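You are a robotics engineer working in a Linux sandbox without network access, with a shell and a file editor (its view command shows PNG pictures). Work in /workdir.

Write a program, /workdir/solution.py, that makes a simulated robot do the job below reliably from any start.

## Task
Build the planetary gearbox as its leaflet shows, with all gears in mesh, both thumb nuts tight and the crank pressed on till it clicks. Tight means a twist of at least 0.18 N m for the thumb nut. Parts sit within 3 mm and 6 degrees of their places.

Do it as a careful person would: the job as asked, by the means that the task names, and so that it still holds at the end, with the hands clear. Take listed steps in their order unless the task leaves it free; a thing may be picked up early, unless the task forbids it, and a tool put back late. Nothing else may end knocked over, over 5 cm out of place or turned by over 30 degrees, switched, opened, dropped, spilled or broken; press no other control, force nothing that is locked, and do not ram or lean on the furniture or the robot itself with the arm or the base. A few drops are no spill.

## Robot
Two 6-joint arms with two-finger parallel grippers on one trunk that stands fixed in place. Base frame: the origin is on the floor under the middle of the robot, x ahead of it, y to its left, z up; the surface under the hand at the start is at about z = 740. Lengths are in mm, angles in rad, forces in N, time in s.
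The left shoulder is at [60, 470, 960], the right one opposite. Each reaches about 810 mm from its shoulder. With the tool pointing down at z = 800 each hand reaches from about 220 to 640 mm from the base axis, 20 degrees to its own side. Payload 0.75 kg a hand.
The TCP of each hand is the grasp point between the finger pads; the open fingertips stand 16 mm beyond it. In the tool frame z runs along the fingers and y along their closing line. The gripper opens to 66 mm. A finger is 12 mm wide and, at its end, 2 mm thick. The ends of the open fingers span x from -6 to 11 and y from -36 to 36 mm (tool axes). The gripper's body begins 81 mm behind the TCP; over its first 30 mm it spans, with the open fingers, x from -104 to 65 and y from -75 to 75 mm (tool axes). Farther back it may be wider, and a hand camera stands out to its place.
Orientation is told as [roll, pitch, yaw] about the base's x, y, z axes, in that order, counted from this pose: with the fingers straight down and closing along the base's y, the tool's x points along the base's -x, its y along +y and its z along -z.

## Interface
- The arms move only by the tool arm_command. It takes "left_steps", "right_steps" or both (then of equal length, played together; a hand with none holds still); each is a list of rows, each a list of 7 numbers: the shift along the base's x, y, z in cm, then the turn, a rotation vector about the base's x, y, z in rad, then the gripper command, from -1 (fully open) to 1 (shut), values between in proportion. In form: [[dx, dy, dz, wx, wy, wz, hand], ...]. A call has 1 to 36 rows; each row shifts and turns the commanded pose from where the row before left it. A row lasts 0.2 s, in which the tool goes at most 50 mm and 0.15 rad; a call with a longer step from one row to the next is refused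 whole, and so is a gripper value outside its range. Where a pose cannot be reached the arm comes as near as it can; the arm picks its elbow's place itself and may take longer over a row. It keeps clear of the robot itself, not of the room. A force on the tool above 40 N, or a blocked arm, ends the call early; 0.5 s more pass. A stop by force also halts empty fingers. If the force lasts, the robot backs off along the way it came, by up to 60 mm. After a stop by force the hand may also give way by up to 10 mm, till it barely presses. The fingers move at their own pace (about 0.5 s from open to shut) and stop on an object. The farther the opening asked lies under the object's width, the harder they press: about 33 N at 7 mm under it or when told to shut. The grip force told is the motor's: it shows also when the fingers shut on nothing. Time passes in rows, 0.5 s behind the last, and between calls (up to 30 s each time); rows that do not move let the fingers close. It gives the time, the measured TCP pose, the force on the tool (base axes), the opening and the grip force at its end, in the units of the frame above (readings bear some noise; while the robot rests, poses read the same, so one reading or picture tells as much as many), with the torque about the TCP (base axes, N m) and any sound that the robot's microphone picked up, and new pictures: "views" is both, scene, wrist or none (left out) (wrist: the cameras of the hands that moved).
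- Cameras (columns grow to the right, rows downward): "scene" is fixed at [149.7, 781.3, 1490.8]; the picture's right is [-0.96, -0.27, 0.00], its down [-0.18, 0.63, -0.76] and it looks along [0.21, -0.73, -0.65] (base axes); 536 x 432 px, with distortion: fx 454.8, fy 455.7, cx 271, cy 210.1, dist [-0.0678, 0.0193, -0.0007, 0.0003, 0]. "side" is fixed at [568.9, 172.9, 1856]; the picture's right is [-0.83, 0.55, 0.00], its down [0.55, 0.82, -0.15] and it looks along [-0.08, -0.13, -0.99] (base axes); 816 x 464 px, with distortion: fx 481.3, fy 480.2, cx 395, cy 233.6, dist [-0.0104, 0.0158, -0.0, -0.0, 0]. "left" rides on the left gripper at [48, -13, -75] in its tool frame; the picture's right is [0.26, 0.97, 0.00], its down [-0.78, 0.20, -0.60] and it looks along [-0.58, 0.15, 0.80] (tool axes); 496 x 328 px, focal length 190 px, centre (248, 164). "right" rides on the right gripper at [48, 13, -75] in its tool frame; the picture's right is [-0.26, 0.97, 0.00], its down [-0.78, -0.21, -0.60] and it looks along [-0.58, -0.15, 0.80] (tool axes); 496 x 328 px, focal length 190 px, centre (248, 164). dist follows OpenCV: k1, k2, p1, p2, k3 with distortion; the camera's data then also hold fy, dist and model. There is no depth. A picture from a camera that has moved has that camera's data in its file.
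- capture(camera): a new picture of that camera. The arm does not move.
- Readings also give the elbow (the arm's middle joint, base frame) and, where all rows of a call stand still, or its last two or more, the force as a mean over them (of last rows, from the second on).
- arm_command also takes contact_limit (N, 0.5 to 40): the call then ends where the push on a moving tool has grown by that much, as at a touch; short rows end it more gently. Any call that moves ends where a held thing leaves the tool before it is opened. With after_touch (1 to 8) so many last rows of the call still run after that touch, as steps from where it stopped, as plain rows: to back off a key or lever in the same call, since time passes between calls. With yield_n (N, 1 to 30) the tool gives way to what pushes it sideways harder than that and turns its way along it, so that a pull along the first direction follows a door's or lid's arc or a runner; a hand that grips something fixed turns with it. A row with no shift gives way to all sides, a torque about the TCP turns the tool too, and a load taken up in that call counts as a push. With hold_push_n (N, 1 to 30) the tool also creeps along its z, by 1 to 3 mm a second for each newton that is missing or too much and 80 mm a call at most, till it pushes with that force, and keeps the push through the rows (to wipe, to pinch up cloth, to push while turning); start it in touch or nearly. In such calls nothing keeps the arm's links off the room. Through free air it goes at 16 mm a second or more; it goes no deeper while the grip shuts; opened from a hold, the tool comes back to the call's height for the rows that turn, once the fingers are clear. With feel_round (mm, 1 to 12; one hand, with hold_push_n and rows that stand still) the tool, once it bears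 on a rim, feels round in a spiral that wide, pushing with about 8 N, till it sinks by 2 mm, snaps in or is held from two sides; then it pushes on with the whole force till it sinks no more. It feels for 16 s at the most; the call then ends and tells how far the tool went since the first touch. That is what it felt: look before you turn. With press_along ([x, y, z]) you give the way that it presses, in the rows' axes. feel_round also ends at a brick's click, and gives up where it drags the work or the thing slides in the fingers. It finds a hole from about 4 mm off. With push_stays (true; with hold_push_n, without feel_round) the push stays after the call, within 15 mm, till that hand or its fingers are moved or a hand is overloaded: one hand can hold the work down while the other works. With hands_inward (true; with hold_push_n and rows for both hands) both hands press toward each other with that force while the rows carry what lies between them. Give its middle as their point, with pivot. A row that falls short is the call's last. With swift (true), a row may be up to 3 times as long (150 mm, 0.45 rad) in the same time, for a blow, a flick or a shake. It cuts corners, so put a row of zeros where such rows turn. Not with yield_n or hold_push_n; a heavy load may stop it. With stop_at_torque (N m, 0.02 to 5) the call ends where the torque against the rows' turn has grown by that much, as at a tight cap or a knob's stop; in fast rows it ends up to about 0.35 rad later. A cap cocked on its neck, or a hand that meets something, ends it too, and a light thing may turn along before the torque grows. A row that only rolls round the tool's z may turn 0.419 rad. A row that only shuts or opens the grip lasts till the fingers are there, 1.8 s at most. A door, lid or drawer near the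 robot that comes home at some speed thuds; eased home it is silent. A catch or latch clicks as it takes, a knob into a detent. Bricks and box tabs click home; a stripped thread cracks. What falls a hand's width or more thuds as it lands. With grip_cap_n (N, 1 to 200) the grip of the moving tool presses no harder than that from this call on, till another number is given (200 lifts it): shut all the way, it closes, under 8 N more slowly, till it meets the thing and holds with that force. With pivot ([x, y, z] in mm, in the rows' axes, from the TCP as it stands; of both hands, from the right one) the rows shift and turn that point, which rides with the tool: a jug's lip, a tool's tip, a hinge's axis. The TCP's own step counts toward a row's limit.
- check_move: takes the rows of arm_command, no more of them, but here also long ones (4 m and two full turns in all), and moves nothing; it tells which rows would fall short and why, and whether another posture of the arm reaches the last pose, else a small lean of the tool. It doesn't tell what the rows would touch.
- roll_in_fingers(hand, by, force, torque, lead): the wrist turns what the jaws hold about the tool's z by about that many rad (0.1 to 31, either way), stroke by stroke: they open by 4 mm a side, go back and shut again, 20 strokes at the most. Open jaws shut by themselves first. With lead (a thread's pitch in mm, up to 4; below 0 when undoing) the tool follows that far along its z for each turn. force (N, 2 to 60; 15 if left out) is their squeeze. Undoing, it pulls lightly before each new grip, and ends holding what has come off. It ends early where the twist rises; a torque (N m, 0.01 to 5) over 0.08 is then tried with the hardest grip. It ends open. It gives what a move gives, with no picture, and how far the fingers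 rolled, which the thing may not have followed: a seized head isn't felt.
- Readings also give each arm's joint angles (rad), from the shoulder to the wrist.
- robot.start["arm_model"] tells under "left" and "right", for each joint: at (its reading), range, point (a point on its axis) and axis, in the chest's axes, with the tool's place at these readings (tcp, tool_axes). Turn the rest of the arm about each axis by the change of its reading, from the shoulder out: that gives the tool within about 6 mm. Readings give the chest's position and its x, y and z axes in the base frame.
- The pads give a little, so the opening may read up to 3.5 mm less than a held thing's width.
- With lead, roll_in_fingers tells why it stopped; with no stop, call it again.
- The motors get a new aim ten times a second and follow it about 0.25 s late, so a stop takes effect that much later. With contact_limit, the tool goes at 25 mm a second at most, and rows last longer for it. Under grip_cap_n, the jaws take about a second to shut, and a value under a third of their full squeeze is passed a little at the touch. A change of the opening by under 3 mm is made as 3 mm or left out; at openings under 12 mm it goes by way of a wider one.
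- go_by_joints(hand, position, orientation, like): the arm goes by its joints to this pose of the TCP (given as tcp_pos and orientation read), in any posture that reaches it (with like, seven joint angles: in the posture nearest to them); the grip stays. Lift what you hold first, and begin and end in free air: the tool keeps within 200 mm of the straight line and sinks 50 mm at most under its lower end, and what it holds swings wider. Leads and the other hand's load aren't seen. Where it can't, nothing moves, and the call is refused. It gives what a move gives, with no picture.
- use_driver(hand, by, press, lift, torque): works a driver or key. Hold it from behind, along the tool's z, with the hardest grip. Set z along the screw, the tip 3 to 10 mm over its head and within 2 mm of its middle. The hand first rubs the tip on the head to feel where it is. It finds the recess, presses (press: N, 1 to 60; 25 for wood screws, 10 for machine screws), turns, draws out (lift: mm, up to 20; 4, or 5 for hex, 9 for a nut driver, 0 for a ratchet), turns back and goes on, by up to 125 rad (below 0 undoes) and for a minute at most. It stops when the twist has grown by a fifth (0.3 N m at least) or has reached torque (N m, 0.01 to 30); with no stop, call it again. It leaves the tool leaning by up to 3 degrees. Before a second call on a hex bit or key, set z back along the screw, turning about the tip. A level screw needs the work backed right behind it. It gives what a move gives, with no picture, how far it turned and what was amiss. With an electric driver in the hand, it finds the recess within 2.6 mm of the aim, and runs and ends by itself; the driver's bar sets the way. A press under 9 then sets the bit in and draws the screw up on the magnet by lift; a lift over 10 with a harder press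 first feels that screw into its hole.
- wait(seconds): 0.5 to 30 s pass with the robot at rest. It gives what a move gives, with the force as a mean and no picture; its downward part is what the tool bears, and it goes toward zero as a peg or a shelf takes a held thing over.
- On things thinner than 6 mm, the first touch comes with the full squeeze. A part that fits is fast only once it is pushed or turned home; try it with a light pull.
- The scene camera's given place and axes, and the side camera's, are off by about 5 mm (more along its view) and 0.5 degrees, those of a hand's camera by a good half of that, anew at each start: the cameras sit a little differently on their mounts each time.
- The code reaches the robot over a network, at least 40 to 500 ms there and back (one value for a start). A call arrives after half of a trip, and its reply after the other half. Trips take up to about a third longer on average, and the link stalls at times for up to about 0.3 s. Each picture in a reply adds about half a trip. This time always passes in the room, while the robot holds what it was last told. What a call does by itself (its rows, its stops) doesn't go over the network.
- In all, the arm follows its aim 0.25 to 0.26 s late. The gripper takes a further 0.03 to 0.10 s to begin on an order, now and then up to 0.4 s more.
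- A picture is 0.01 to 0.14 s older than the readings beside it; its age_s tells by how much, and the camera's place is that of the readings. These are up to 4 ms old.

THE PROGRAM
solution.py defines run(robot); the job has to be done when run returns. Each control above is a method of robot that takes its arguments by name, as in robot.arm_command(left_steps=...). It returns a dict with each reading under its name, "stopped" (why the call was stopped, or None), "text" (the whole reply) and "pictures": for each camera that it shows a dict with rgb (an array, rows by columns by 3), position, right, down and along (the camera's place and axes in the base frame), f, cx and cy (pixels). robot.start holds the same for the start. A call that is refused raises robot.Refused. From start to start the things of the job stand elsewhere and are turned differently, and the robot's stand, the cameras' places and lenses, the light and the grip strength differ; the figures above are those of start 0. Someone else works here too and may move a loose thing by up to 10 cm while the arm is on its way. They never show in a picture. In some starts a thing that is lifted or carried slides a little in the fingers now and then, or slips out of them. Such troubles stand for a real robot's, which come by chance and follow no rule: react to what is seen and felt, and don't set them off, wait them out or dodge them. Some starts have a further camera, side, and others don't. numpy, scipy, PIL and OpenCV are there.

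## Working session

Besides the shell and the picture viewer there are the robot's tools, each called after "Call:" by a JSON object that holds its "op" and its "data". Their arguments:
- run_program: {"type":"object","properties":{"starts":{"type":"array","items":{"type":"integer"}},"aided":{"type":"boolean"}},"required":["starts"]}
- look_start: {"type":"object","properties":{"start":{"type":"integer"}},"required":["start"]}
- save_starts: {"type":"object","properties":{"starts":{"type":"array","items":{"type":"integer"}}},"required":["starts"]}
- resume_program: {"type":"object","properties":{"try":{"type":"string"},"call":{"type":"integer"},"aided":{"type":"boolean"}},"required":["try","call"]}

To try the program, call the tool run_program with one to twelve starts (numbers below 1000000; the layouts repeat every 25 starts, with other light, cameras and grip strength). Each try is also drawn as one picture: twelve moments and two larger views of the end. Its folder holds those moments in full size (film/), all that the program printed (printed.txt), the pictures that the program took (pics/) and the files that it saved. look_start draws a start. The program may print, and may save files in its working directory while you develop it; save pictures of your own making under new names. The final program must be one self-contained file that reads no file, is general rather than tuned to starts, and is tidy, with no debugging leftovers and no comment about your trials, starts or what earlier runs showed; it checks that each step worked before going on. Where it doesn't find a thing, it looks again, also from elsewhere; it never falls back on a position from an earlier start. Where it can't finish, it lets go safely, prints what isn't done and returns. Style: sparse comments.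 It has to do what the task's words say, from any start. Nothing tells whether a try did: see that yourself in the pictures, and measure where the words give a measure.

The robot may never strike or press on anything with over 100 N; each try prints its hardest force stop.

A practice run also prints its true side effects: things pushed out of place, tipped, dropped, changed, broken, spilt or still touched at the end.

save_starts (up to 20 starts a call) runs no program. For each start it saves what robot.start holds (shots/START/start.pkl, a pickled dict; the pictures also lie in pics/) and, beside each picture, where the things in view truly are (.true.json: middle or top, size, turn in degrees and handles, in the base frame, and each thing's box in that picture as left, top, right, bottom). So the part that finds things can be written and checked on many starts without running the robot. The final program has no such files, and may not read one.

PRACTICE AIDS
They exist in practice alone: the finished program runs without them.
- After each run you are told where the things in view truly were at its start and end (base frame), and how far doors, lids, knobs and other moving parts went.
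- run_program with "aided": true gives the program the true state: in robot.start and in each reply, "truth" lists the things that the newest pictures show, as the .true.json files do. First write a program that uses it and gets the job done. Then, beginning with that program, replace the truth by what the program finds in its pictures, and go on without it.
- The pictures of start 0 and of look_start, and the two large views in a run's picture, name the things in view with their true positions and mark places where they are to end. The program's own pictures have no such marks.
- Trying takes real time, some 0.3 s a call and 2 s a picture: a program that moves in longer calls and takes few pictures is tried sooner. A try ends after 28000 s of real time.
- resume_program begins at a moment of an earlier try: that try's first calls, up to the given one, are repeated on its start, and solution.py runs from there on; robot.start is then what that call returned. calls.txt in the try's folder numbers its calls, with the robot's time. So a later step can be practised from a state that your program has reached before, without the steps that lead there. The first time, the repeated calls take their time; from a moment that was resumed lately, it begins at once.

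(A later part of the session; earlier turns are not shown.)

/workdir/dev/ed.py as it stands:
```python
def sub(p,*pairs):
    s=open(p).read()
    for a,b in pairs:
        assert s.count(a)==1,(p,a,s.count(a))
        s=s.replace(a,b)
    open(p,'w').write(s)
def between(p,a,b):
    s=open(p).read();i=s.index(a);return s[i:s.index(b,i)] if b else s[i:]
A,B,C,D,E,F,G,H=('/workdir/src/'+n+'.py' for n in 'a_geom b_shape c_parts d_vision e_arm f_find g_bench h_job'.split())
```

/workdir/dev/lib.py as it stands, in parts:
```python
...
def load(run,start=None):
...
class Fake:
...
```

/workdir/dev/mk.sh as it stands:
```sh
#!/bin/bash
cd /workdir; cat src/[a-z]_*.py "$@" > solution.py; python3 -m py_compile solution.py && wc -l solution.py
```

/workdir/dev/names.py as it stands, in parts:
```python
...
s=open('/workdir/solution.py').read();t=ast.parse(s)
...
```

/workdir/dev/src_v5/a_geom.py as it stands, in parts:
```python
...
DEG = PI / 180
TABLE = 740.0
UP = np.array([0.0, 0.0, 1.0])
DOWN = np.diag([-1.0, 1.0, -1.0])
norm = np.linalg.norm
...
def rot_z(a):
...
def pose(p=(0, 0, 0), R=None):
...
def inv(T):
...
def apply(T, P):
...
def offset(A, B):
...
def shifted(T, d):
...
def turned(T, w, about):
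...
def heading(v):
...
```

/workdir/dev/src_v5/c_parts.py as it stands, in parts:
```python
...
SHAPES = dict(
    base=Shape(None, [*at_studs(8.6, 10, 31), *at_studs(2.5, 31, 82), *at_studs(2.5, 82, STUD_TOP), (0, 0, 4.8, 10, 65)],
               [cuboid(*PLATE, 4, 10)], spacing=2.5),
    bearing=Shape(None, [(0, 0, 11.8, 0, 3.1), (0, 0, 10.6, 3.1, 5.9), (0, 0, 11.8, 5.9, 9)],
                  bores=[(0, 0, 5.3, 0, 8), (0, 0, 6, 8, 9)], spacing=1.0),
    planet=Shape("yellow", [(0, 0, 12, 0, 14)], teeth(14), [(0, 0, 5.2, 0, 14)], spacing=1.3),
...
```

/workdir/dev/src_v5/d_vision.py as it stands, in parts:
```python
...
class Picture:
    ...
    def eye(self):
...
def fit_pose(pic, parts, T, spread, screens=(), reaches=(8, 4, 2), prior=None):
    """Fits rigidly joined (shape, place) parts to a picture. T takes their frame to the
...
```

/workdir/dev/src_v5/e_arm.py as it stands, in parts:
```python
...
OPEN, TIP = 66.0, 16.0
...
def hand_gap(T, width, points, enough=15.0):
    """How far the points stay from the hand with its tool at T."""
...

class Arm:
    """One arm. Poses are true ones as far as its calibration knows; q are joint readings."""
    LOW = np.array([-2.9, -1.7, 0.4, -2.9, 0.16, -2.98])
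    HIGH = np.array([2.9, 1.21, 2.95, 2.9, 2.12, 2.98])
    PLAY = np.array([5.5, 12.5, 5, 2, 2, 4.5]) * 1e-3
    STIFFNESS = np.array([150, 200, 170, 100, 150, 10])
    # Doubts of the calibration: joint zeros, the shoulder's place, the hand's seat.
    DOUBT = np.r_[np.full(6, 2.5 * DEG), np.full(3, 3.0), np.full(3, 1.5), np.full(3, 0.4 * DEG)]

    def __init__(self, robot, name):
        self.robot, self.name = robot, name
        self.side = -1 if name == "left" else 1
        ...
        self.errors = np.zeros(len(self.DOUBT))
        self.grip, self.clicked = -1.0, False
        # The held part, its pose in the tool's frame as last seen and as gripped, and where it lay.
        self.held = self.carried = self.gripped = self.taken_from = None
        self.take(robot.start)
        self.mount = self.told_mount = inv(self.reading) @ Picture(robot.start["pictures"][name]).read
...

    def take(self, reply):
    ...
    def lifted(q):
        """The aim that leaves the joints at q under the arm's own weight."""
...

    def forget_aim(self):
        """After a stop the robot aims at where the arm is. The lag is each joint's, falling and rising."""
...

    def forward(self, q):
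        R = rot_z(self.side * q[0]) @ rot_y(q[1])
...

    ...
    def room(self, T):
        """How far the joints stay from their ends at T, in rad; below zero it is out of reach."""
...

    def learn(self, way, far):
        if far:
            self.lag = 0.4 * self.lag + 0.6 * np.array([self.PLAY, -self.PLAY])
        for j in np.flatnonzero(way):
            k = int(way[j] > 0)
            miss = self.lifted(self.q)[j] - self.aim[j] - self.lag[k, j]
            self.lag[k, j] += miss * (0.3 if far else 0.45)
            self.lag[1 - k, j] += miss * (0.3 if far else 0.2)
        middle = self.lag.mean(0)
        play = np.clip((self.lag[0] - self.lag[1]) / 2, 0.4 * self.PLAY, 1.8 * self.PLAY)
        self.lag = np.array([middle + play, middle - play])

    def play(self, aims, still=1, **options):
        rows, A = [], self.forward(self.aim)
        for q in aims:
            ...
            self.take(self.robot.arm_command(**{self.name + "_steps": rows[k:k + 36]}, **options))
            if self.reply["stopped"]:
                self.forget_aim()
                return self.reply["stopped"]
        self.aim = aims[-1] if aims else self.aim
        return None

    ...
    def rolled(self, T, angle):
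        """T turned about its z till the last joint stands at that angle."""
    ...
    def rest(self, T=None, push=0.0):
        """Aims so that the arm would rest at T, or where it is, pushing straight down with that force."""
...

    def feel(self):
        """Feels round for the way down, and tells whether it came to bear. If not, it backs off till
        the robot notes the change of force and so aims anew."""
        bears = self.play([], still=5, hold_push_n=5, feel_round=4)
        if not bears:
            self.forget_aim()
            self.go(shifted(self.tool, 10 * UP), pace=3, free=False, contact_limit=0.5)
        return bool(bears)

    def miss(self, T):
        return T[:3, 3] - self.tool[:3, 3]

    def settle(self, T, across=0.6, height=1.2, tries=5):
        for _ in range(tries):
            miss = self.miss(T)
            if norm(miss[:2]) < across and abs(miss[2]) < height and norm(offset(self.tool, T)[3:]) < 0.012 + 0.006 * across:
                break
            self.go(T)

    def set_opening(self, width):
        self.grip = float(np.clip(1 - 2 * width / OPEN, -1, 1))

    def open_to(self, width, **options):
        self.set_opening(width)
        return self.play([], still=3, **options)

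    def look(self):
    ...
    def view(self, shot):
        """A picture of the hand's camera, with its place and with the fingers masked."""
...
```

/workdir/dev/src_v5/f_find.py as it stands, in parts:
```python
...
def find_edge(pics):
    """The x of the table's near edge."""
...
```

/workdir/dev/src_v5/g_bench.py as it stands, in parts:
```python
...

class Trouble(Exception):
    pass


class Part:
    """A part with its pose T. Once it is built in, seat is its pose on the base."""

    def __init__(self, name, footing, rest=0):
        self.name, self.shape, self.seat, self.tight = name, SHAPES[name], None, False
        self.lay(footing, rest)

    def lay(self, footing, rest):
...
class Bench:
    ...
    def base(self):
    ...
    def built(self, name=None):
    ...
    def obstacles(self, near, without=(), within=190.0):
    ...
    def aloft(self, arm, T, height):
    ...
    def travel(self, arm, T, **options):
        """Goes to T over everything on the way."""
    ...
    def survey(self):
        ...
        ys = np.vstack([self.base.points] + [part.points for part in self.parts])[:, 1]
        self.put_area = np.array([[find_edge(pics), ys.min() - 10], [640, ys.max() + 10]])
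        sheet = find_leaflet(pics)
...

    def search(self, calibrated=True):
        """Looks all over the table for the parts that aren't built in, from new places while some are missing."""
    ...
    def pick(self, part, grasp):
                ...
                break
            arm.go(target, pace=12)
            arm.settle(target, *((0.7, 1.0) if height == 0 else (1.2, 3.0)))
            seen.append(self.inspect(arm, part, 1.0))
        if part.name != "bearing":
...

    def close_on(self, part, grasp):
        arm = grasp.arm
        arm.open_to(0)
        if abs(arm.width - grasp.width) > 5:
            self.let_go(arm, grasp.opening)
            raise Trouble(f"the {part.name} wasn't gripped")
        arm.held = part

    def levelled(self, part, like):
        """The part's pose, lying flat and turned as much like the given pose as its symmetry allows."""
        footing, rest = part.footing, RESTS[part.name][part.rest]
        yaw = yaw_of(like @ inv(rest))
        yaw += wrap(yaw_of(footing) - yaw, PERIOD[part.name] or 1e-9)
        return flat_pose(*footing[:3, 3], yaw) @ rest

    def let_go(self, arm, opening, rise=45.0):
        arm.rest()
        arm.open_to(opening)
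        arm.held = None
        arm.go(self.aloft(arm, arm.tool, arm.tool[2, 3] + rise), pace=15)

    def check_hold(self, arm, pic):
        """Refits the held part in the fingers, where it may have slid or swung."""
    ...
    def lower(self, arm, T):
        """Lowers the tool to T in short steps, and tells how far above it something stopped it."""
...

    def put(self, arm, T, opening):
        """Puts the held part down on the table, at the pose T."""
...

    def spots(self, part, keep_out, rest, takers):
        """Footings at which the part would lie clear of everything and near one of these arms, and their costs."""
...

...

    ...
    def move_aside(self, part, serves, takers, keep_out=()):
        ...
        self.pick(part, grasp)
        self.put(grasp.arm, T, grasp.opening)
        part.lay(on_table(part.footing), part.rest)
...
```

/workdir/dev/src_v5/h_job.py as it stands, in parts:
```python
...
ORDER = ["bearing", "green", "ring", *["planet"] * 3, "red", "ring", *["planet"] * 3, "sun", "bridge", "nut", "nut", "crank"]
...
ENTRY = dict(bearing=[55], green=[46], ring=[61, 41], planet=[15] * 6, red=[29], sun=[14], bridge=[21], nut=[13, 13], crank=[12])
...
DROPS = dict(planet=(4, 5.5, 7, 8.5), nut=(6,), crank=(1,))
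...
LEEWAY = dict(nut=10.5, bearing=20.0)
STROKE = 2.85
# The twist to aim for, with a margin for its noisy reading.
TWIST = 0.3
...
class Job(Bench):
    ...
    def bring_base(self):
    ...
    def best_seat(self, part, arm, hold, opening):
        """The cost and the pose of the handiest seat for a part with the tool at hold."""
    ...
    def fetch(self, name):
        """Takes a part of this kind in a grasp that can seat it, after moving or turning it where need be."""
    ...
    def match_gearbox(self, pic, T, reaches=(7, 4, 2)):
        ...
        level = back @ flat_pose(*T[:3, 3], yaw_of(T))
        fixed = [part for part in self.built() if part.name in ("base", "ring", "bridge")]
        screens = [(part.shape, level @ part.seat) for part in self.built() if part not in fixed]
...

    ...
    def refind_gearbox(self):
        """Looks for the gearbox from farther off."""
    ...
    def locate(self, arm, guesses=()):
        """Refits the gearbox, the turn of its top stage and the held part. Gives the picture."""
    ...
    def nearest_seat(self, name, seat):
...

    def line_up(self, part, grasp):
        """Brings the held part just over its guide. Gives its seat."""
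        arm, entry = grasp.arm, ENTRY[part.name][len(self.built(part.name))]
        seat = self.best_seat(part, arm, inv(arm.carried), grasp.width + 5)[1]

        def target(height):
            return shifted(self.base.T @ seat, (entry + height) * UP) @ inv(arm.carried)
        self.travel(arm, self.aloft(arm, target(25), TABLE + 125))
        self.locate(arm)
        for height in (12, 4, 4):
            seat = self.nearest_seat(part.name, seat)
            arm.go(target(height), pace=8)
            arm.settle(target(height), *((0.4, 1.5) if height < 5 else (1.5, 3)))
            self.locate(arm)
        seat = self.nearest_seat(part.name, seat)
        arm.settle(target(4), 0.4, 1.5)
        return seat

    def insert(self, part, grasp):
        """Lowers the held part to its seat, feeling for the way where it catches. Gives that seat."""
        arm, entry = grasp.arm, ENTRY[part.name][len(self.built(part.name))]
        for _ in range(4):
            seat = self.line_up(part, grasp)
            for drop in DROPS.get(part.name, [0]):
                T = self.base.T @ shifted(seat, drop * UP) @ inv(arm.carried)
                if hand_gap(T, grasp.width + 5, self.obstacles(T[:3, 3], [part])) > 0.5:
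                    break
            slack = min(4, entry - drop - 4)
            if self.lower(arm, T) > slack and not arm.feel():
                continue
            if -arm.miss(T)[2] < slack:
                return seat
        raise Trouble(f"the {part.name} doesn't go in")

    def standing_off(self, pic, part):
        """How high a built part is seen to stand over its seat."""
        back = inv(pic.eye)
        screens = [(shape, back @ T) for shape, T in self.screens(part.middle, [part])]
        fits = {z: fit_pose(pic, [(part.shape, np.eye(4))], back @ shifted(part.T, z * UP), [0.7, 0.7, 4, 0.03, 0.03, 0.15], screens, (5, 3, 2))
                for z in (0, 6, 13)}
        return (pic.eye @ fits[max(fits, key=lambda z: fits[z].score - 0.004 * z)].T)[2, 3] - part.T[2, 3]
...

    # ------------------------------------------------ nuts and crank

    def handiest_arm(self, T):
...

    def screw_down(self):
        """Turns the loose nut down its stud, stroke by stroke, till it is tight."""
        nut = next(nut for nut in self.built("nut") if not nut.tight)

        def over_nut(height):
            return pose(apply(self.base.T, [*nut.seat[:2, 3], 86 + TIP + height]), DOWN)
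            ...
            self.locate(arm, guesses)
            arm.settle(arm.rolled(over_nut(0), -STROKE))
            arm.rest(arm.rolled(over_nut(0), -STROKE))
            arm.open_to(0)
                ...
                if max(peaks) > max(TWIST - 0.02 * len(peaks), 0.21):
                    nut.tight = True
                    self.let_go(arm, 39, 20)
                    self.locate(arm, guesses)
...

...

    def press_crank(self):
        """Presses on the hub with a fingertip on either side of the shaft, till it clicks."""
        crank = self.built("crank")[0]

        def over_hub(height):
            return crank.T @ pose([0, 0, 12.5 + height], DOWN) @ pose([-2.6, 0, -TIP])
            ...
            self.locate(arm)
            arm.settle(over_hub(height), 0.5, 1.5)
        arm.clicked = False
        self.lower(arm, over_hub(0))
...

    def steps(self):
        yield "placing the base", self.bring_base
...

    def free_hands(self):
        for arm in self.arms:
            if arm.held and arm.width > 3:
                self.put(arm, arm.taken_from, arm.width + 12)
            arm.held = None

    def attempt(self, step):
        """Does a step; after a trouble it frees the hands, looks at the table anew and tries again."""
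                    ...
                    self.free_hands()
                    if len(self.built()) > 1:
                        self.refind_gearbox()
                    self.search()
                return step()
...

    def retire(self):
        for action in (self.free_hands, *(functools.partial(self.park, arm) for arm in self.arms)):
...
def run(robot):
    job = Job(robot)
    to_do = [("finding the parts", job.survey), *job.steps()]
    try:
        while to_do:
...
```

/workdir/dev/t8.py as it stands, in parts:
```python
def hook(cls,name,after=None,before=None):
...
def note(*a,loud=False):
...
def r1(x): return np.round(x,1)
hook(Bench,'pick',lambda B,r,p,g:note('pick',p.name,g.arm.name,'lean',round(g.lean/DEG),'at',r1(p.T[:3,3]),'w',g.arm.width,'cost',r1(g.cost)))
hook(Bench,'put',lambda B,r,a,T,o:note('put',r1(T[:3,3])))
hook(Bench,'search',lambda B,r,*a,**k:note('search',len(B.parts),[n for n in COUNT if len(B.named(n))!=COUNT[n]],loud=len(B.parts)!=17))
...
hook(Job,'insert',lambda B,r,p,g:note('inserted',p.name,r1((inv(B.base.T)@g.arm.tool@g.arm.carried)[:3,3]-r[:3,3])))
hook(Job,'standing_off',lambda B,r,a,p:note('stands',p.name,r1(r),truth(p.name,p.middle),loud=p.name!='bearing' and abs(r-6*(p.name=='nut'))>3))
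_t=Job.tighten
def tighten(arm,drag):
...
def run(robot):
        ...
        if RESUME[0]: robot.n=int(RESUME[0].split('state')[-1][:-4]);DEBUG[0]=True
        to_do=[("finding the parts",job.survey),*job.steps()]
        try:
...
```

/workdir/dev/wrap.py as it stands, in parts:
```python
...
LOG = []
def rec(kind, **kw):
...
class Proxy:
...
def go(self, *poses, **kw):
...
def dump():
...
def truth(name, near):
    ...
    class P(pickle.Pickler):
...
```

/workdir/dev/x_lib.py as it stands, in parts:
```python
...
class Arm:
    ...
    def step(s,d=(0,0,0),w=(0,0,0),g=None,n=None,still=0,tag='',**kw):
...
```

```bash
cd /workdir && python3 - <<'E'
exec(open('dev/ed.py').read())
sub(E,
('''        # The held part, its pose in the tool's frame as last seen and as gripped, and where it lay.
        self.held = self.carried = self.gripped = self.taken_from = None
''','''        # The held part, its grasp, its pose in the tool's frame as last seen and as gripped, and where it lay.
        self.held = self.grasp = self.carried = self.gripped = self.taken_from = None
'''),
(between(E,'    def forget_aim(self):','    def forward('),'''    def forget_aim(self, lost=False):
        """After a stop the robot aims at where the arm is, or else the aim is lost till the next free move.
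        The lag is each joint's, falling and rising."""
        self.aim, self.lag, self.lost = self.lifted(self.q), np.array([self.PLAY, -self.PLAY]), lost

'''),
(between(E,'    def learn(self, way, far):','    def play('),'''    def learn(self, way, far):
        if far:
            self.lag = 0.4 * self.lag + 0.6 * np.array([self.PLAY, -self.PLAY])
        seen = self.lifted(self.q) - self.aim
        miss = seen - np.select([way < 0, way > 0], self.lag, np.clip(seen, *self.lag[::-1]))
        if self.lost or norm(offset(self.forward(self.q), self.forward(self.q - miss))[:3]) > 14:
            self.aim, self.lost = self.aim + miss, False
            return
        self.lag = self.lag + miss * (0.3 if far else np.where([way < 0, way > 0], 0.45, 0.2)) * (way != 0)
        middle = self.lag.mean(0)
        play = np.clip((self.lag[0] - self.lag[1]) / 2, 0.4 * self.PLAY, 1.8 * self.PLAY)
        self.lag = np.array([middle + play, middle - play])

'''),
('''            if self.reply["stopped"]:
                self.forget_aim()
                return self.reply["stopped"]
''','''            short = next((why for key, why in self.reply.items() if "out of reach" in key), None)
            if self.reply["stopped"] or short:
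                self.forget_aim(lost=bool(short))
                return self.reply["stopped"] or short
'''),
(between(E,'    def feel(self):','    def miss('),'''    def feel(self):
        """Feels round for the way down, and tells whether it came to bear."""
        bears = self.play([], still=5, hold_push_n=5, feel_round=4)
        if not bears:
            self.forget_aim(lost=True)
            self.go(shifted(self.tool, 30 * UP), pace=8, free=False)
        return bool(bears)

'''),
('''    def settle(self, T, across=0.6, height=1.2, tries=5):
        for _ in range(tries):
            miss = self.miss(T)
            if norm(miss[:2]) < across and abs(miss[2]) < height and norm(offset(self.tool, T)[3:]) < 0.012 + 0.006 * across:
                break
            self.go(T)
''','''    def settle(self, T, across=0.6, height=1.2, tries=5):
        for _ in range(tries):
            miss = self.miss(T)
            if norm(miss[:2]) < across and abs(miss[2]) < height and norm(offset(self.tool, T)[3:]) < 0.012 + 0.006 * across:
                break
            self.go(T)

    def descend(self, T, across=0.5, tries=8):
        """Comes down to T till it is met, so that the joints already bear the way they will go on."""
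        for _ in range(tries):
            self.go(shifted(T, 9 * UP), T, pace=5)
            if norm(self.miss(T)[:2]) < across and abs(self.miss(T)[2]) < 3:
                break
'''))
E
cat > dev/t9.py <<'E'
def run(robot):
    robot=PROXY[0]=Proxy(robot);rec('start',reply=robot.start)
    other=Arm(robot,'left');other.go(pose([300,450,940],DOWN))
    arm=Arm(robot,'right');out=[];rng=np.random.default_rng(0)
    for k in range(48):
        mode=k%2
        T=pose([352+rng.uniform(-25,25),rng.uniform(-25,25),820],rot_z(rng.uniform(0,2))@DOWN)
        arm.go(pose([420,-250,880],DOWN),shifted(T,45*UP));n0=robot.n
        def target(h): return shifted(T,h*UP+np.r_[rng.normal(0,0.3,2),0])
        if mode==0:
            for h in (12,4,4):
                U=target(h);arm.go(U,pace=8);arm.settle(U,*((0.4,1.5) if h<5 else (1.5,3)))
            arm.settle(shifted(T,4*UP),0.4,1.5)
        else:
            arm.descend(target(14),1.5);arm.descend(target(6),0.8);arm.descend(shifted(T,6*UP))
        m0=arm.miss(T)
        arm.go(shifted(T,(-arm.miss(T)[2]-8+(0 if mode==0 else 2))*UP),pace=4,free=False)
        Z=rot_z(-heading(T[:3,3]-arm.shoulder));out.append((mode,Z@m0,Z@arm.miss(T),robot.n-n0))
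    pickle.dump(out,open('out.pkl','wb'));dump()
E
dev/mk.sh dev/wrap.py dev/t9.py
```

```text
1838 solution.py
```

Call:
{"op": "run_program", "data": {"starts": [11]}}

```text
start 11: the program ran to its end; ended at 1554 s after 773 calls; force stops 0; side effects: none; picture: runs/039_start11/film.png
truly, at the start (base frame, mm): gearbox base middle [554.0, 56.0, 786.0], turned 32.0 degrees; thrust bearing middle [430.0, -152.0, 744.0], turned -105.0 degrees; pulley carrier middle [568.0, -250.0, 755.0], turned 147.0 degrees; geared carrier middle [304.0, -303.0, 756.0], turned -87.0 degrees; ring gear middle [540.0, 322.0, 750.0], turned 71.0 degrees; ring gear middle [365.0, 288.0, 750.0], turned 72.0 degrees; planet gear middle [310.0, -94.0, 747.0], turned 106.0 degrees; planet gear middle [413.0, -386.0, 747.0], turned 69.0 degrees; planet gear middle [586.0, -141.0, 747.0], turned -120.0 degrees; planet gear middle [439.0, -81.0, 747.0], turned 100.0 degrees; planet gear middle [546.0, -337.0, 747.0], turned 11.0 degrees; planet gear middle [381.0, -231.0, 747.0], turned 23.0 degrees; sun gear middle [340.0, -158.0, 758.0], turned 89.0 degrees; bridge bar middle [339.0, 114.0, 744.0], turned -44.0 degrees; thumb nut middle [522.0, 175.0, 747.0], turned -81.0 degrees; thumb nut middle [378.0, 414.0, 747.0], turned -114.0 degrees
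truly, at the end (base frame, mm): gearbox base middle [554.0, 56.0, 786.0], turned 32.0 degrees; thrust bearing middle [430.0, -152.0, 744.0], turned -105.0 degrees; pulley carrier middle [568.0, -250.0, 755.0], turned 147.0 degrees; geared carrier middle [304.0, -303.0, 756.0], turned -87.0 degrees; ring gear middle [540.0, 322.0, 750.0], turned 71.0 degrees; ring gear middle [365.0, 288.0, 750.0], turned 72.0 degrees; planet gear middle [310.0, -94.0, 747.0], turned 106.0 degrees; planet gear middle [413.0, -386.0, 747.0], turned 69.0 degrees; planet gear middle [586.0, -141.0, 747.0], turned -120.0 degrees; planet gear middle [439.0, -81.0, 747.0], turned 100.0 degrees; planet gear middle [546.0, -337.0, 747.0], turned 11.0 degrees; planet gear middle [381.0, -231.0, 747.0], turned 23.0 degrees; sun gear middle [340.0, -158.0, 758.0], turned 89.0 degrees; bridge bar middle [339.0, 114.0, 744.0], turned -44.0 degrees; thumb nut middle [522.0, 175.0, 747.0], turned -81.0 degrees; thumb nut middle [378.0, 414.0, 747.0], turned -114.0 degrees
```

```bash
cd /workdir && cat > dev/an9.py <<'E'
import pickle,numpy as np,sys
np.set_printoptions(precision=2,suppress=True,linewidth=200)
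o=pickle.load(open(sys.argv[1]+'/out.pkl','rb'))
for m in sorted({r[0] for r in o}):
    A=np.array([r[1] for r in o if r[0]==m]);B=np.array([r[2] for r in o if r[0]==m])
    print(m,'hover mean',A.mean(0),'sd',A.std(0),'low mean',B.mean(0),'sd',B.std(0),'calls',np.mean([r[3] for r in o if r[0]==m]))
    print('   ',np.sort(np.hypot(B[:,0],B[:,1])))
E
python3 dev/an9.py runs/039_start11
```

```text
0 hover mean [-0.05  0.04 -4.12] sd [0.73 0.27 1.45] low mean [ 0.38 -0.06  5.08] sd [1.1  0.44 2.38] calls 18.416666666666668
    [0.22 0.3  0.33 0.39 0.53 0.57 0.67 0.8  0.81 0.86 0.88 1.04 1.23 1.24 1.27 1.27 1.29 1.32 1.34 1.48 1.6  1.94 2.16 2.7 ]
1 hover mean [ 0.11 -0.   -6.25] sd [0.26 0.23 0.51] low mean [-0.03 -0.1   0.26] sd [0.86 0.3  1.49] calls 11.5
    [0.12 0.19 0.24 0.39 0.42 0.43 0.43 0.45 0.48 0.5  0.5  0.54 0.55 0.56 0.57 0.64 0.67 0.68 0.83 1.16 1.17 1.56 1.73 2.63]
```

```bash
cd /workdir && cat dev/refit.py | head -30; cat > dev/onestud.py <<'E'
exec(open('/workdir/dev/lib.py').read())
np.set_printoptions(precision=1)
for d in sys.argv[1:]:
    f=open(d+'/log.pkl','rb');F=[];st=pickle.load(f)['reply']
    if len(st.get('pictures') or {})<2: continue
    arms={h:Arm(Fake(st),h) for h in('left','right')}
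    while True:
        try: e=pickle.load(f)
        except (EOFError,pickle.UnpicklingError): break
        if e['kind']=='call':
            F=[];c=e
            if 'left_tcp_pos' in e['reply']:
                for a in arms.values(): a.take(e['reply'])
        if e['kind']=='fit': F.append(e)
        if e['kind']=='note' and 'stands ring' in e['text']:
            b=[x for x in F if x['parts'][0][0]=='base'][0];a=arms[c['args']['camera']];a.mount=b['mount'];pic=a.view(c['reply']['pictures'][a.name])
            parts=[(SHAPES[n],p) for n,p in b['parts']];new=parts.pop()
            scr=[(SHAPES[n],p) for n,p in b['screens']]
            g=fit_pose(pic,parts,b['T0'],b['spread'],scr+[(new[0],b['T0']@new[1])],(5,3,2))
            scr+=[(s,g.T@p) for s,p in parts];P=g.T@new[1]
            def sc(T): return fit_pose(pic,[(new[0],np.eye(4))],T,[0.7,0.7,4,0.03,0.03,0.15],scr,(5,3,2))
            h=sc(P);alt=[sc(P@turned(np.eye(4),s*5*DEG*UP,[x,0,0])).score for x in(-62,62) for s in(-1,1)]
            print(d[5:],c['n'],'base %.2f (%d) ring %.2f'%(g.score,g.count,h.score),offset(P,h.T)*[1,1,1,57,57,57],np.round(alt,2).tolist())
E
python3 dev/onestud.py runs/035_* runs/032_start{4,5,7}
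```

```text
exec(open('/workdir/dev/lib.py').read())
src=open('/workdir/dev/wrap.py').read();exec(src[src.index('CLASSES='):])
def stream(rs):
    """yields (log entry, last picture)"""
    d=rundir(*rs.split(':'));n0=min(int(f.split('state')[-1][:-4]) for f in glob.glob(d+'/state*.pkl'));B=load_state(f'{d}/state{n0}.pkl',None);f=open(d+'/log.pkl','rb');pickle.load(f);shot=None;cache=[None,None]
    def pic():
        if cache[0] is not shot: a=[a for a in B.arms if a.name==shot[0]][0];a.width=shot[2];cache[:]=shot,a.view(shot[1])
        return cache[1]
    while True:
        try: e=pickle.load(f)
        except (EOFError,pickle.UnpicklingError): return
        if e['kind']=='call':
            if e['name']=='arm_command':
                for a in B.arms: a.take(e['reply'])
            else: h=e['args']['camera'];shot=(h,e['reply']['pictures'][h],[a for a in B.arms if a.name==h][0].width)
        yield e,pic
if __name__=='__main__':
  for rs in sys.argv[2:]:
    out=[]
    for e,pic in stream(rs):
        if e['kind']=='fit' and e['who']=='sight' and e['parts'][0][0] in sys.argv[1].split(','):
            p=pic();P=[(SHAPES[n],T) for n,T in e['parts']];S=[(SHAPES[n],T) for n,T in e['screens']]
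            a,b=(fit_pose(p,P,e['T0'],e['spread'],S,r) for r in((3,2),(8,4,2)))
            out.append(f"{e['parts'][0][0][0]}{e['n']}:{e['score']*100:.0f}>{a.score*100:.0f}/{b.score*100:.0f}({norm(offset(a.T,b.T)[:2]):.1f},{norm(offset(a.T,e['T'])[:2]):.1f})")
    print(rs,' '.join(out),flush=True)Traceback (most recent call last):
  File "/workdir/dev/onestud.py", line 16, in <module>
    b=[x for x in F if x['parts'][0][0]=='base'][0];a=arms[c['args']['camera']];a.mount=b['mount'];pic=a.view(c['reply']['pictures'][a.name])
      ~~~~~~~~~~~~~~~~~~~~~~~~~~~~~~~~~~~~~~~~~~^^^
IndexError: list index out of range
```

```bash
cd /workdir && python3 - <<'E'
exec(open('dev/ed.py').read())
sub('dev/onestud.py',("if x['parts'][0][0]=='base'][0]","if any(n=='base' for n,_ in x['parts'])][0]"),("new=parts.pop()","parts.sort(key=lambda x:x[1][2,3]);new=parts.pop()"))
E
python3 dev/onestud.py runs/035_* runs/032_start{4,5,7}
```

```text
035_start10 309 base 0.74 (196) ring 0.65 [ 0.3  0.2  0.9 -0.1 -0.4  0.3] [0.27, 0.53, 0.36, 0.24]
035_start10 591 base 0.68 (385) ring 0.60 [-0.5 -0.2  0.7  0.7 -0.7  0.1] [0.54, 0.32, 0.28, 0.61]
035_start11 252 base 0.78 (294) ring 0.79 [ 0.4  0.1  1.   0.   0.3 -0.1] [0.54, 0.63, 0.77, 0.79]
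035_start12 392 base 0.77 (87) ring 0.80 [ 0.5 -0.2  1.2  0.2  0.4 -0.1] [0.47, 0.33, 0.35, 0.56]
035_start12 723 base 0.55 (267) ring 0.55 [ 0.1 -0.   0.7  0.1 -0.7  0.1] [0.35, 0.32, 0.33, 0.28]
035_start14 213 base 0.77 (286) ring 0.80 [-0.1  0.2  1.1  0.1  0.1 -0.1] [0.43, 0.64, 0.72, 0.8]
035_start14 461 base 0.74 (284) ring 0.60 [-0.1 -0.4  0.7 -0.1  1.  -0.1] [0.4, 0.31, 0.32, 0.37]
035_start22 324 base 0.78 (98) ring 0.75 [0.3 0.2 0.3 0.1 0.1 0.2] [0.67, 0.32, 0.23, 0.4]
035_start22 516 base 0.69 (340) ring 0.55 [-0.2 -0.3  0.2  0.2 -0.5  0.1] [0.51, 0.33, 0.34, 0.55]
035_start24 331 base 0.73 (132) ring 0.25 [ 2.  -2.6 -9.2 -1.  -4.1  0.5] [0.68, 0.13, 0.13, 0.63]
035_start6 268 base 0.74 (283) ring 0.71 [ 0.1  0.6  0.8  0.2  0.  -0.4] [0.31, 0.6, 0.7, 0.71]
035_start6 468 base 0.60 (402) ring 0.56 [-0.2 -0.2  0.8  0.2  0.8 -0.3] [0.32, 0.31, 0.38, 0.34]
032_start4 249 base 0.80 (135) ring 0.79 [-0.1 -0.2  1.2 -0.1  0.5 -0.4] [0.79, 0.52, 0.8, 0.75]
032_start4 444 base 0.47 (277) ring 0.47 [ 0.1  0.1  0.7  0.2 -1.4 -0.5] [0.29, 0.27, 0.29, 0.22]
032_start5 227 base 0.67 (186) ring 0.74 [ 0.6  0.1  0.9 -0.1 -0.   0.1] [0.69, 0.69, 0.74, 0.74]
032_start5 431 base 0.40 (310) ring 0.46 [-0.3 -0.4  0.1  0.2 -1.4 -0.5] [0.19, 0.29, 0.2, 0.25]
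032_start7 206 base 0.72 (278) ring 0.80 [-0.3  0.5  1.2  0.3  0.2 -0.1] [0.46, 0.59, 0.72, 0.8]
032_start7 417 base 0.71 (332) ring 0.57 [ 0.2  0.4  0.6  0.2 -0.7 -0. ] [0.42, 0.33, 0.39, 0.45]
```

```bash
cd /workdir && python3 - <<'E'
exec(open('dev/ed.py').read())
sub(E,(between(E,'    def settle(self, T','    def set_opening('),'''    def descend(self, T, across=0.6, height=1.2, tries=7):
        """Comes down to T again and again till it is met, so that the joints bear the way they will go on."""
        for _ in range(tries):
            miss = self.miss(T)
            if norm(miss[:2]) < across and abs(miss[2]) < height and norm(offset(self.tool, T)[3:]) < 0.02:
                break
            stopped = self.go(shifted(T, 9 * UP), T, pace=5)
            if stopped:
                raise Trouble(f"the {self.name} hand was stopped: {stopped}")

'''),
('''class Arm:
''','''class Trouble(Exception):
    pass


class Arm:
'''))
sub(G,('''class Trouble(Exception):
    pass


''',''),
('''        self.name, self.shape, self.seat, self.tight = name, SHAPES[name], None, False
''','''        self.name, self.shape, self.seat, self.done = name, SHAPES[name], None, name == "base"
'''),
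('''[[find_edge(pics), ys.min() - 10]''','''[[max(find_edge(pics), 245), ys.min() - 10]'''),
('''            arm.go(target, pace=12)
            arm.settle(target, *((0.7, 1.0) if height == 0 else (1.2, 3.0)))
''','''            arm.descend(target, *((0.8, 1.0) if height == 0 else (1.2, 2.5)))
'''),
(between(G,'    def close_on(self','    def levelled('),'''    def close_on(self, part, grasp):
        """Shuts the fingers, and once more a little higher if they catch something wider."""
        arm = grasp.arm
        arm.open_to(0)
        if arm.width > grasp.width + 5:
            arm.open_to(grasp.opening)
            arm.descend(shifted(arm.tool, 1.6 * UP), 0.8, 0.6)
            arm.open_to(0)
        if abs(arm.width - grasp.width) > 5:
            self.let_go(arm, grasp.opening)
            raise Trouble(f"the {part.name} wasn't gripped")
        arm.held, arm.grasp = part, grasp

'''),
('''        arm.rest()
        arm.open_to(opening)
        arm.held = None
''','''        """Opens the fingers, from higher up if they are hemmed in, and lifts the hand."""
        arm.rest()
        for _ in range(3):
            arm.open_to(opening)
            if arm.width > opening - 2.5:
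                break
            arm.open_to(0)
            arm.go(shifted(arm.tool, 3.5 * UP), free=False)
        arm.held = None
'''),
(between(G,'    def put(self','    def spots('),'''    def put(self, arm, T):
        """Puts the held part down on the table, at the pose T unless it has slid in the fingers."""
        part, tool = arm.held, T @ arm.grasp.T
        self.travel(arm, shifted(tool, 25 * UP))
        self.check_hold(arm, arm.look())
        lowest = min(apply(tool @ arm.carried, part.shape.skin)[:, 2].min(), apply(tool, [2.6, 0, TIP])[2])
        if self.lower(arm, shifted(tool, (TABLE - lowest) * UP)) > 12:
            raise Trouble(f"the {part.name} can't be put down there")
        part.T = arm.tool @ arm.carried
        self.let_go(arm, arm.grasp.opening)

'''),
('self.put(grasp.arm, T, grasp.opening)','self.put(grasp.arm, T)'))
sub(H,('self.put(grasp.arm, T, grasp.opening)','self.put(grasp.arm, T)'),
('self.put(arm, arm.taken_from, arm.width + 12)','self.put(arm, arm.taken_from)'),
('''STROKE = 2.85
''','''# How far the hand may end beside its aim with the part on its guide; a planet's carrier may turn.
ASIDE = dict(ring=2.8, bridge=2.8, nut=2.8, planet=7.0)
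STROKE = 2.85
'''),
('''if part.name in ("base", "ring", "bridge")]''','''if part.done and part.name in ("base", "ring", "bridge")]'''),
(between(H,'    def line_up(self','    # ------------------------------------------------ nuts and crank'),'''    def line_up(self, part, grasp):
        """Brings the held part just over its guide. Gives its seat."""
        arm, entry = grasp.arm, ENTRY[part.name][len(self.built(part.name))]
        seat = self.best_seat(part, arm, inv(arm.carried), grasp.width + 5)[1]

        def target(height):
            return shifted(self.base.T @ seat, (entry + height) * UP) @ inv(arm.carried)
        self.travel(arm, self.aloft(arm, target(25), TABLE + 125))
        for height, across in ((14, 1.5), (4.5, 0.8), (4.5, 0.5)):
            self.locate(arm)
            seat = self.nearest_seat(part.name, seat)
            if arm.room(target(height)) < -0.1 or target(height)[2, 2] > -np.cos(13 * DEG):
                raise Trouble(f"the {part.name} has turned too far in the fingers")
            arm.descend(target(height), across, 2)
        return seat

    def insert(self, part, grasp):
        """Lowers the held part to its seat, feeling for the way where it catches. Gives that seat.
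        A nut is rather lined up anew, since its stud would be dragged along."""
        arm, entry = grasp.arm, ENTRY[part.name][len(self.built(part.name))]
        for tries in range(6):
            seat = self.line_up(part, grasp)
            others = self.obstacles(self.base.middle, [part])
            for drop in DROPS.get(part.name, [0]):
                T = self.base.T @ shifted(seat, drop * UP) @ inv(arm.carried)
                if hand_gap(T, grasp.width + 5, others) > 0.5:
                    break
            slack = min(4, entry - drop - 4)
            if self.lower(arm, T) > slack and (part.name == "nut" and tries < 3 or not arm.feel()):
                continue
            miss = arm.miss(T)
            if -miss[2] < slack and norm(miss[:2]) < ASIDE.get(part.name, 4.5):
                if miss[2] > 2 and hand_gap(shifted(T, -miss[2] * UP), grasp.width + 5, others) < 0.5:
                    arm.go(shifted(arm.tool, (miss[2] - 1) * UP), pace=3, free=False)
                return seat
        raise Trouble(f"the {part.name} doesn't go in")

    def is_seated(self, arm, part):
        """Looks whether a built part stands on its seat."""
        pic = self.locate(arm)
        back = inv(pic.eye)
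        screens = [(shape, back @ T) for shape, T in self.screens(part.middle, [part])]
        fits = {z: fit_pose(pic, [(part.shape, np.eye(4))], back @ shifted(part.T, z * UP), [0.7, 0.7, 4, 0.03, 0.03, 0.15], screens, (5, 3, 2))
                for z in (0, 6, 13)}
        fit = fits[max(fits, key=lambda z: fits[z].score - 0.004 * z)]
        off = offset(part.T, pic.eye @ fit.T)
        return fit.score > 0.33 and norm(off[:2]) < 2.8 and off[2] < LEEWAY.get(part.name, 4.5)

    def fit(self, name):
        """Puts a part of this kind on its seat, and takes it up again if it isn't seen there."""
        if len(self.built()) < 2:
            self.bring_base()
        part, grasp = self.fetch(name)
        arm = grasp.arm
        for _ in range(3):
            part.seat = self.insert(part, grasp)
            part.T = self.base.T @ part.seat
            left_at = inv(self.base.T) @ arm.tool
            self.let_go(arm, grasp.width + 5, TABLE + 115 - part.T[2, 3])
            if self.is_seated(arm, part):
                return part
            part.seat = None
            arm.descend(self.base.T @ left_at, 1.0, tries=3)
            self.close_on(part, grasp)
        raise Trouble(f"the {name} doesn't stay on its seat")

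    def build(self, name):
        """Adds the next part of this kind, or goes on with the one that was begun."""
        part = next((part for part in self.built(name) if not part.done), None) or self.fit(name)
        if name == "nut":
            self.screw_down(part)
        if name == "crank":
            self.press_on(part)
        part.done = True

'''),
('''    def screw_down(self):
        """Turns the loose nut down its stud, stroke by stroke, till it is tight."""
        nut = next(nut for nut in self.built("nut") if not nut.tight)

''','''    def screw_down(self, nut):
        """Turns the nut down its stud, stroke by stroke, till it is tight."""
'''),
('''            arm.settle(arm.rolled(over_nut(0), -STROKE))
''','''            arm.descend(arm.rolled(over_nut(0), -STROKE), 0.7, 1.5)
'''),
('''                    nut.tight = True
''',''),
('''    def press_crank(self):
        """Presses on the hub with a fingertip on either side of the shaft, till it clicks."""
        crank = self.built("crank")[0]

''','''    def press_on(self, crank):
        """Presses on the hub with a fingertip on either side of the shaft, till it clicks."""
'''),
('''            arm.settle(over_hub(height), 0.5, 1.5)
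''','''            arm.descend(over_hub(height), 0.5, 1.5)
'''),
(between(H,'    def steps(self):','    def free_hands('),''),
('''                    if len(self.built()) > 1:
                        self.refind_gearbox()
''','''                    if len(self.built()) > 1:
                        self.refind_gearbox()
'''),
('''    to_do = [("finding the parts", job.survey), *job.steps()]
''','''    to_do = [("finding the parts", job.survey), ("placing the base", job.bring_base)]
    to_do += [(f"the {name}", functools.partial(job.build, name)) for name in ORDER]
'''))
E
grep -n "settle\|\.tight\|standing_off" src/*.py
```

```text
src/h_job.py:341:                peaks.append(self.tighten(arm, np.mean(drags)))
```

```bash
cd /workdir && python3 - <<'E'
exec(open('dev/ed.py').read())
sub(H,(between(H,'    def attempt(self, step):','    def retire('),'''    def recover(self):
        """Frees the hands and looks at everything anew."""
        self.free_hands()
        if len(self.built()) > 1:
            self.refind_gearbox()
        for part in self.built():
            if not part.done:
                over = pose([*part.T[:2, 3], TABLE + 135], DOWN)
                arm = self.handiest_arm(over)
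                self.travel(arm, self.aloft(arm, arm.rolled(over, 0), 0))
                if not self.is_seated(arm, part):
                    part.seat = None
        self.search()

    def attempt(self, step):
        for tries in range(7):
            try:
                if tries:
                    self.recover()
                return step()
            except (Trouble, self.robot.Refused) as error:
                trouble = error
        raise Trouble(trouble)

'''))
sub('dev/t8.py',("lambda B,r,a,T,o:note('put'","lambda B,r,a,T:note('put'"),
(between('dev/t8.py',"hook(Job,'standing_off'","_t=Job.tighten"),'''def _seated(B,r,a,p):
    f=max((e for e in LOG[-3:] if e['kind']=='fit'),key=lambda e:e['score']);o=offset(p.T,f['eye']@f['T'])
    note('stands',p.name,r1(o[2]),r,'score %.2f'%f['score'],r1(o[:2]),truth(p.name,p.middle),loud=not r)
hook(Job,'is_seated',_seated)
_learn=Arm.learn
def learn(s,way,far):
    a=s.aim;_learn(s,way,far)
    if s.aim is not a: note('reaim',r1((s.forward(s.aim)-s.forward(a))[:3,3]),loud=True)
Arm.learn=learn
'''),
('''to_do=[("finding the parts",job.survey),*job.steps()]''','''to_do=[("finding the parts",job.survey),("placing the base",job.bring_base)]+[(f"the {name}", functools.partial(job.build, name)) for name in ORDER]'''))
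E
python3 - <<'E'
exec(open('/workdir/dev/lib.py').read())
np.set_printoptions(precision=1)
for d in sorted(glob.glob('runs/035_*'))[:6]:
    f=open(d+'/log.pkl','rb');k=0;out=[];big=[];n=0
    while True:
        try: e=pickle.load(f)
        except (EOFError,pickle.UnpicklingError): break
        if e['kind']=='call': n=e['n']
        if e['kind']=='note' and 'pick base' in e['text']: k=10
        if e['kind']=='go':
            if k: k-=1;out.append(round(e['miss'][2],1))
            elif e['free'] and norm(e['miss'])>9: big.append((n,round(norm(e['miss']))))
    print(d,[float(x) for x in out],big[:12])
E
python3 dev/names.py
```

```text
runs/035_start10 [-11.3, -4.7, -5.0, -5.7, -7.5, -0.4, -3.4, -0.4, -0.1, -1.9] [(401, 16), (723, 10)]
runs/035_start11 [-11.7, -9.4, -5.1, -7.2, -7.7, -7.5, -7.2, -7.1, 0.0, -1.5] [(325, 10), (336, 9)]
runs/035_start12 [-11.7, -8.9, -4.7, -8.3, -7.9, -8.2, -7.8, -6.5, 1.3, -3.9] [(282, 9), (1137, 12), (1152, 10)]
runs/035_start13 [4.0, 17.0, 14.4, 29.6, 17.0, 37.1, 22.2, 31.3, -0.1, 9.9] [(58, 66), (63, 46), (65, 38), (67, 28), (68, 39), (69, 29), (70, 17), (71, 12), (75, 32), (76, 30), (77, 16), (78, 16)]
runs/035_start14 [-8.4, -8.0, -8.5, -7.7, -6.9, -6.8, -6.3, -4.3, 1.1, -1.8] [(509, 13)]
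runs/035_start22 [-9.3, -5.3, -6.0, -5.3, -7.4, -6.4, -3.1, -1.7, 0.8, -1.6] [(405, 14)]
undefined set()
attrs set()
unused ['reducer_override', 'load_state', 'os', 'save_state', 'traceback', '__getattr__', 'tag', 'persistent_load', 'persistent_id']
```

```bash
cd /workdir && python3 dev/seg.py 35:10 398 403 | cut -c1-120; python3 dev/seg.py 35:14 506 511 | cut -c1-120;python3 dev/seg.py 35:22 403 407 | cut -c1-120; python3 dev/seg.py 35:12 1150 1154 | cut -c1-120
```

```text
398 r [289.6, -357.8, 763.0] F [2.2, 0.2, -2.9] w 47.1  
     miss [0.3 0.  0.1] q1 0.249
399 look []
      planet 0.67 1.00 [ 285.9 -354.9  739.6]
      planet 0.66 1.00 [ 285.9 -354.8  739.6]
      planet 0.68 1.00 [ 285.9 -354.9  739.6]
      planet 0.67 1.00 [ 286.  -354.9  739.6]
      planet 0.68 1.00 [ 286.  -354.9  739.6]
      planet 0.68 1.00 [ 286.  -354.9  739.6]
400 r [289.5, -358.4, 763.0] F [2.7, 0.3, 0.7] w 32.0  
  >> [400] pick planet right lean 0 at [ 285.9 -354.9  739.6] w 32.0 cost 1.2
401 r [360.7, 28.0, 883.4] F [-0.3, -0.7, 0.3] w 32.0  
     miss [-0.3  0.8 15.8] q1 0.986
402 look []
403 r [362.4, 26.4, 830.5] F [0.8, 1.6, 1.4] w 32.0  
     miss [ 1.3 -1.1 -2.4] q1 1.038
506 r [311.3, -376.0, 762.4] F [-0.1, 1.8, -3.7] w 46.9  
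     miss [-0.4 -0.5 -0.6] q1 0.262
507 look []
      planet 0.62 1.00 [ 306.9 -376.8  739.3]
      planet 0.61 1.00 [ 306.9 -376.8  739.2]
      planet 0.63 1.00 [ 306.8 -376.8  739.3]
      planet 0.62 1.00 [ 306.9 -376.8  739.3]
      planet 0.62 1.00 [ 306.9 -376.8  739.3]
      planet 0.62 1.00 [ 306.9 -376.8  739.3]
508 r [313.0, -375.5, 763.1] F [1.5, 0.0, 0.2] w 31.8  
  >> [508] pick planet right lean 0 at [ 306.8 -376.8  739.3] w 31.8 cost 1.2
509 r [362.9, 41.2, 880.1] F [-0.8, -2.2, -0.7] w 31.8  
     miss [-0.7  0.3 13.3] q1 0.986
510 look []
511 r [361.6, 39.2, 845.4] F [-6.5, -9.5, 1.5] w 31.8  
     miss [-1.1 -1.1 -3.4] q1 1.021
403 r [395.2, -336.3, 762.5] F [0.6, -0.2, -0.7] w 32.0  
  >> [403] pick planet right lean 0 at [ 391.4 -340.1  739.4] w 32.0 cost 1.1
404 r [373.3, 19.7, 875.9] F [-7.1, -10.7, -1.5] w 32.0  
405 r [374.6, 26.4, 880.0] F [3.4, 4.3, 1.6] w 32.0  
     miss [ 0.5  0.7 14.4] q1 0.989
406 look []
407 r [373.9, 26.0, 827.1] F [1.7, 2.5, 2.4] w 32.0  
     miss [0.3 0.3 0.8] q1 1.020
1150 l [431.2, 23.7, 848.8] F [7.5, -9.7, -1.9] w 39.2  
     miss [ 1.  -1.   1.7] q1 0.923
1151 l [431.0, 20.9, 857.4] F [3.5, -3.5, 0.4] w 39.2  
1152 l [430.3, 20.7, 855.6] F [1.0, -1.4, 0.3] w 39.2  
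     miss [ 1.5 -4.4  9.2] q1 0.922
1153 look []
1154 l [432.9, 26.3, 839.6] F [-5.7, 6.7, 0.5] w 39.2  
     miss [ 3.6  1.2 -2.6] q1 0.946
```

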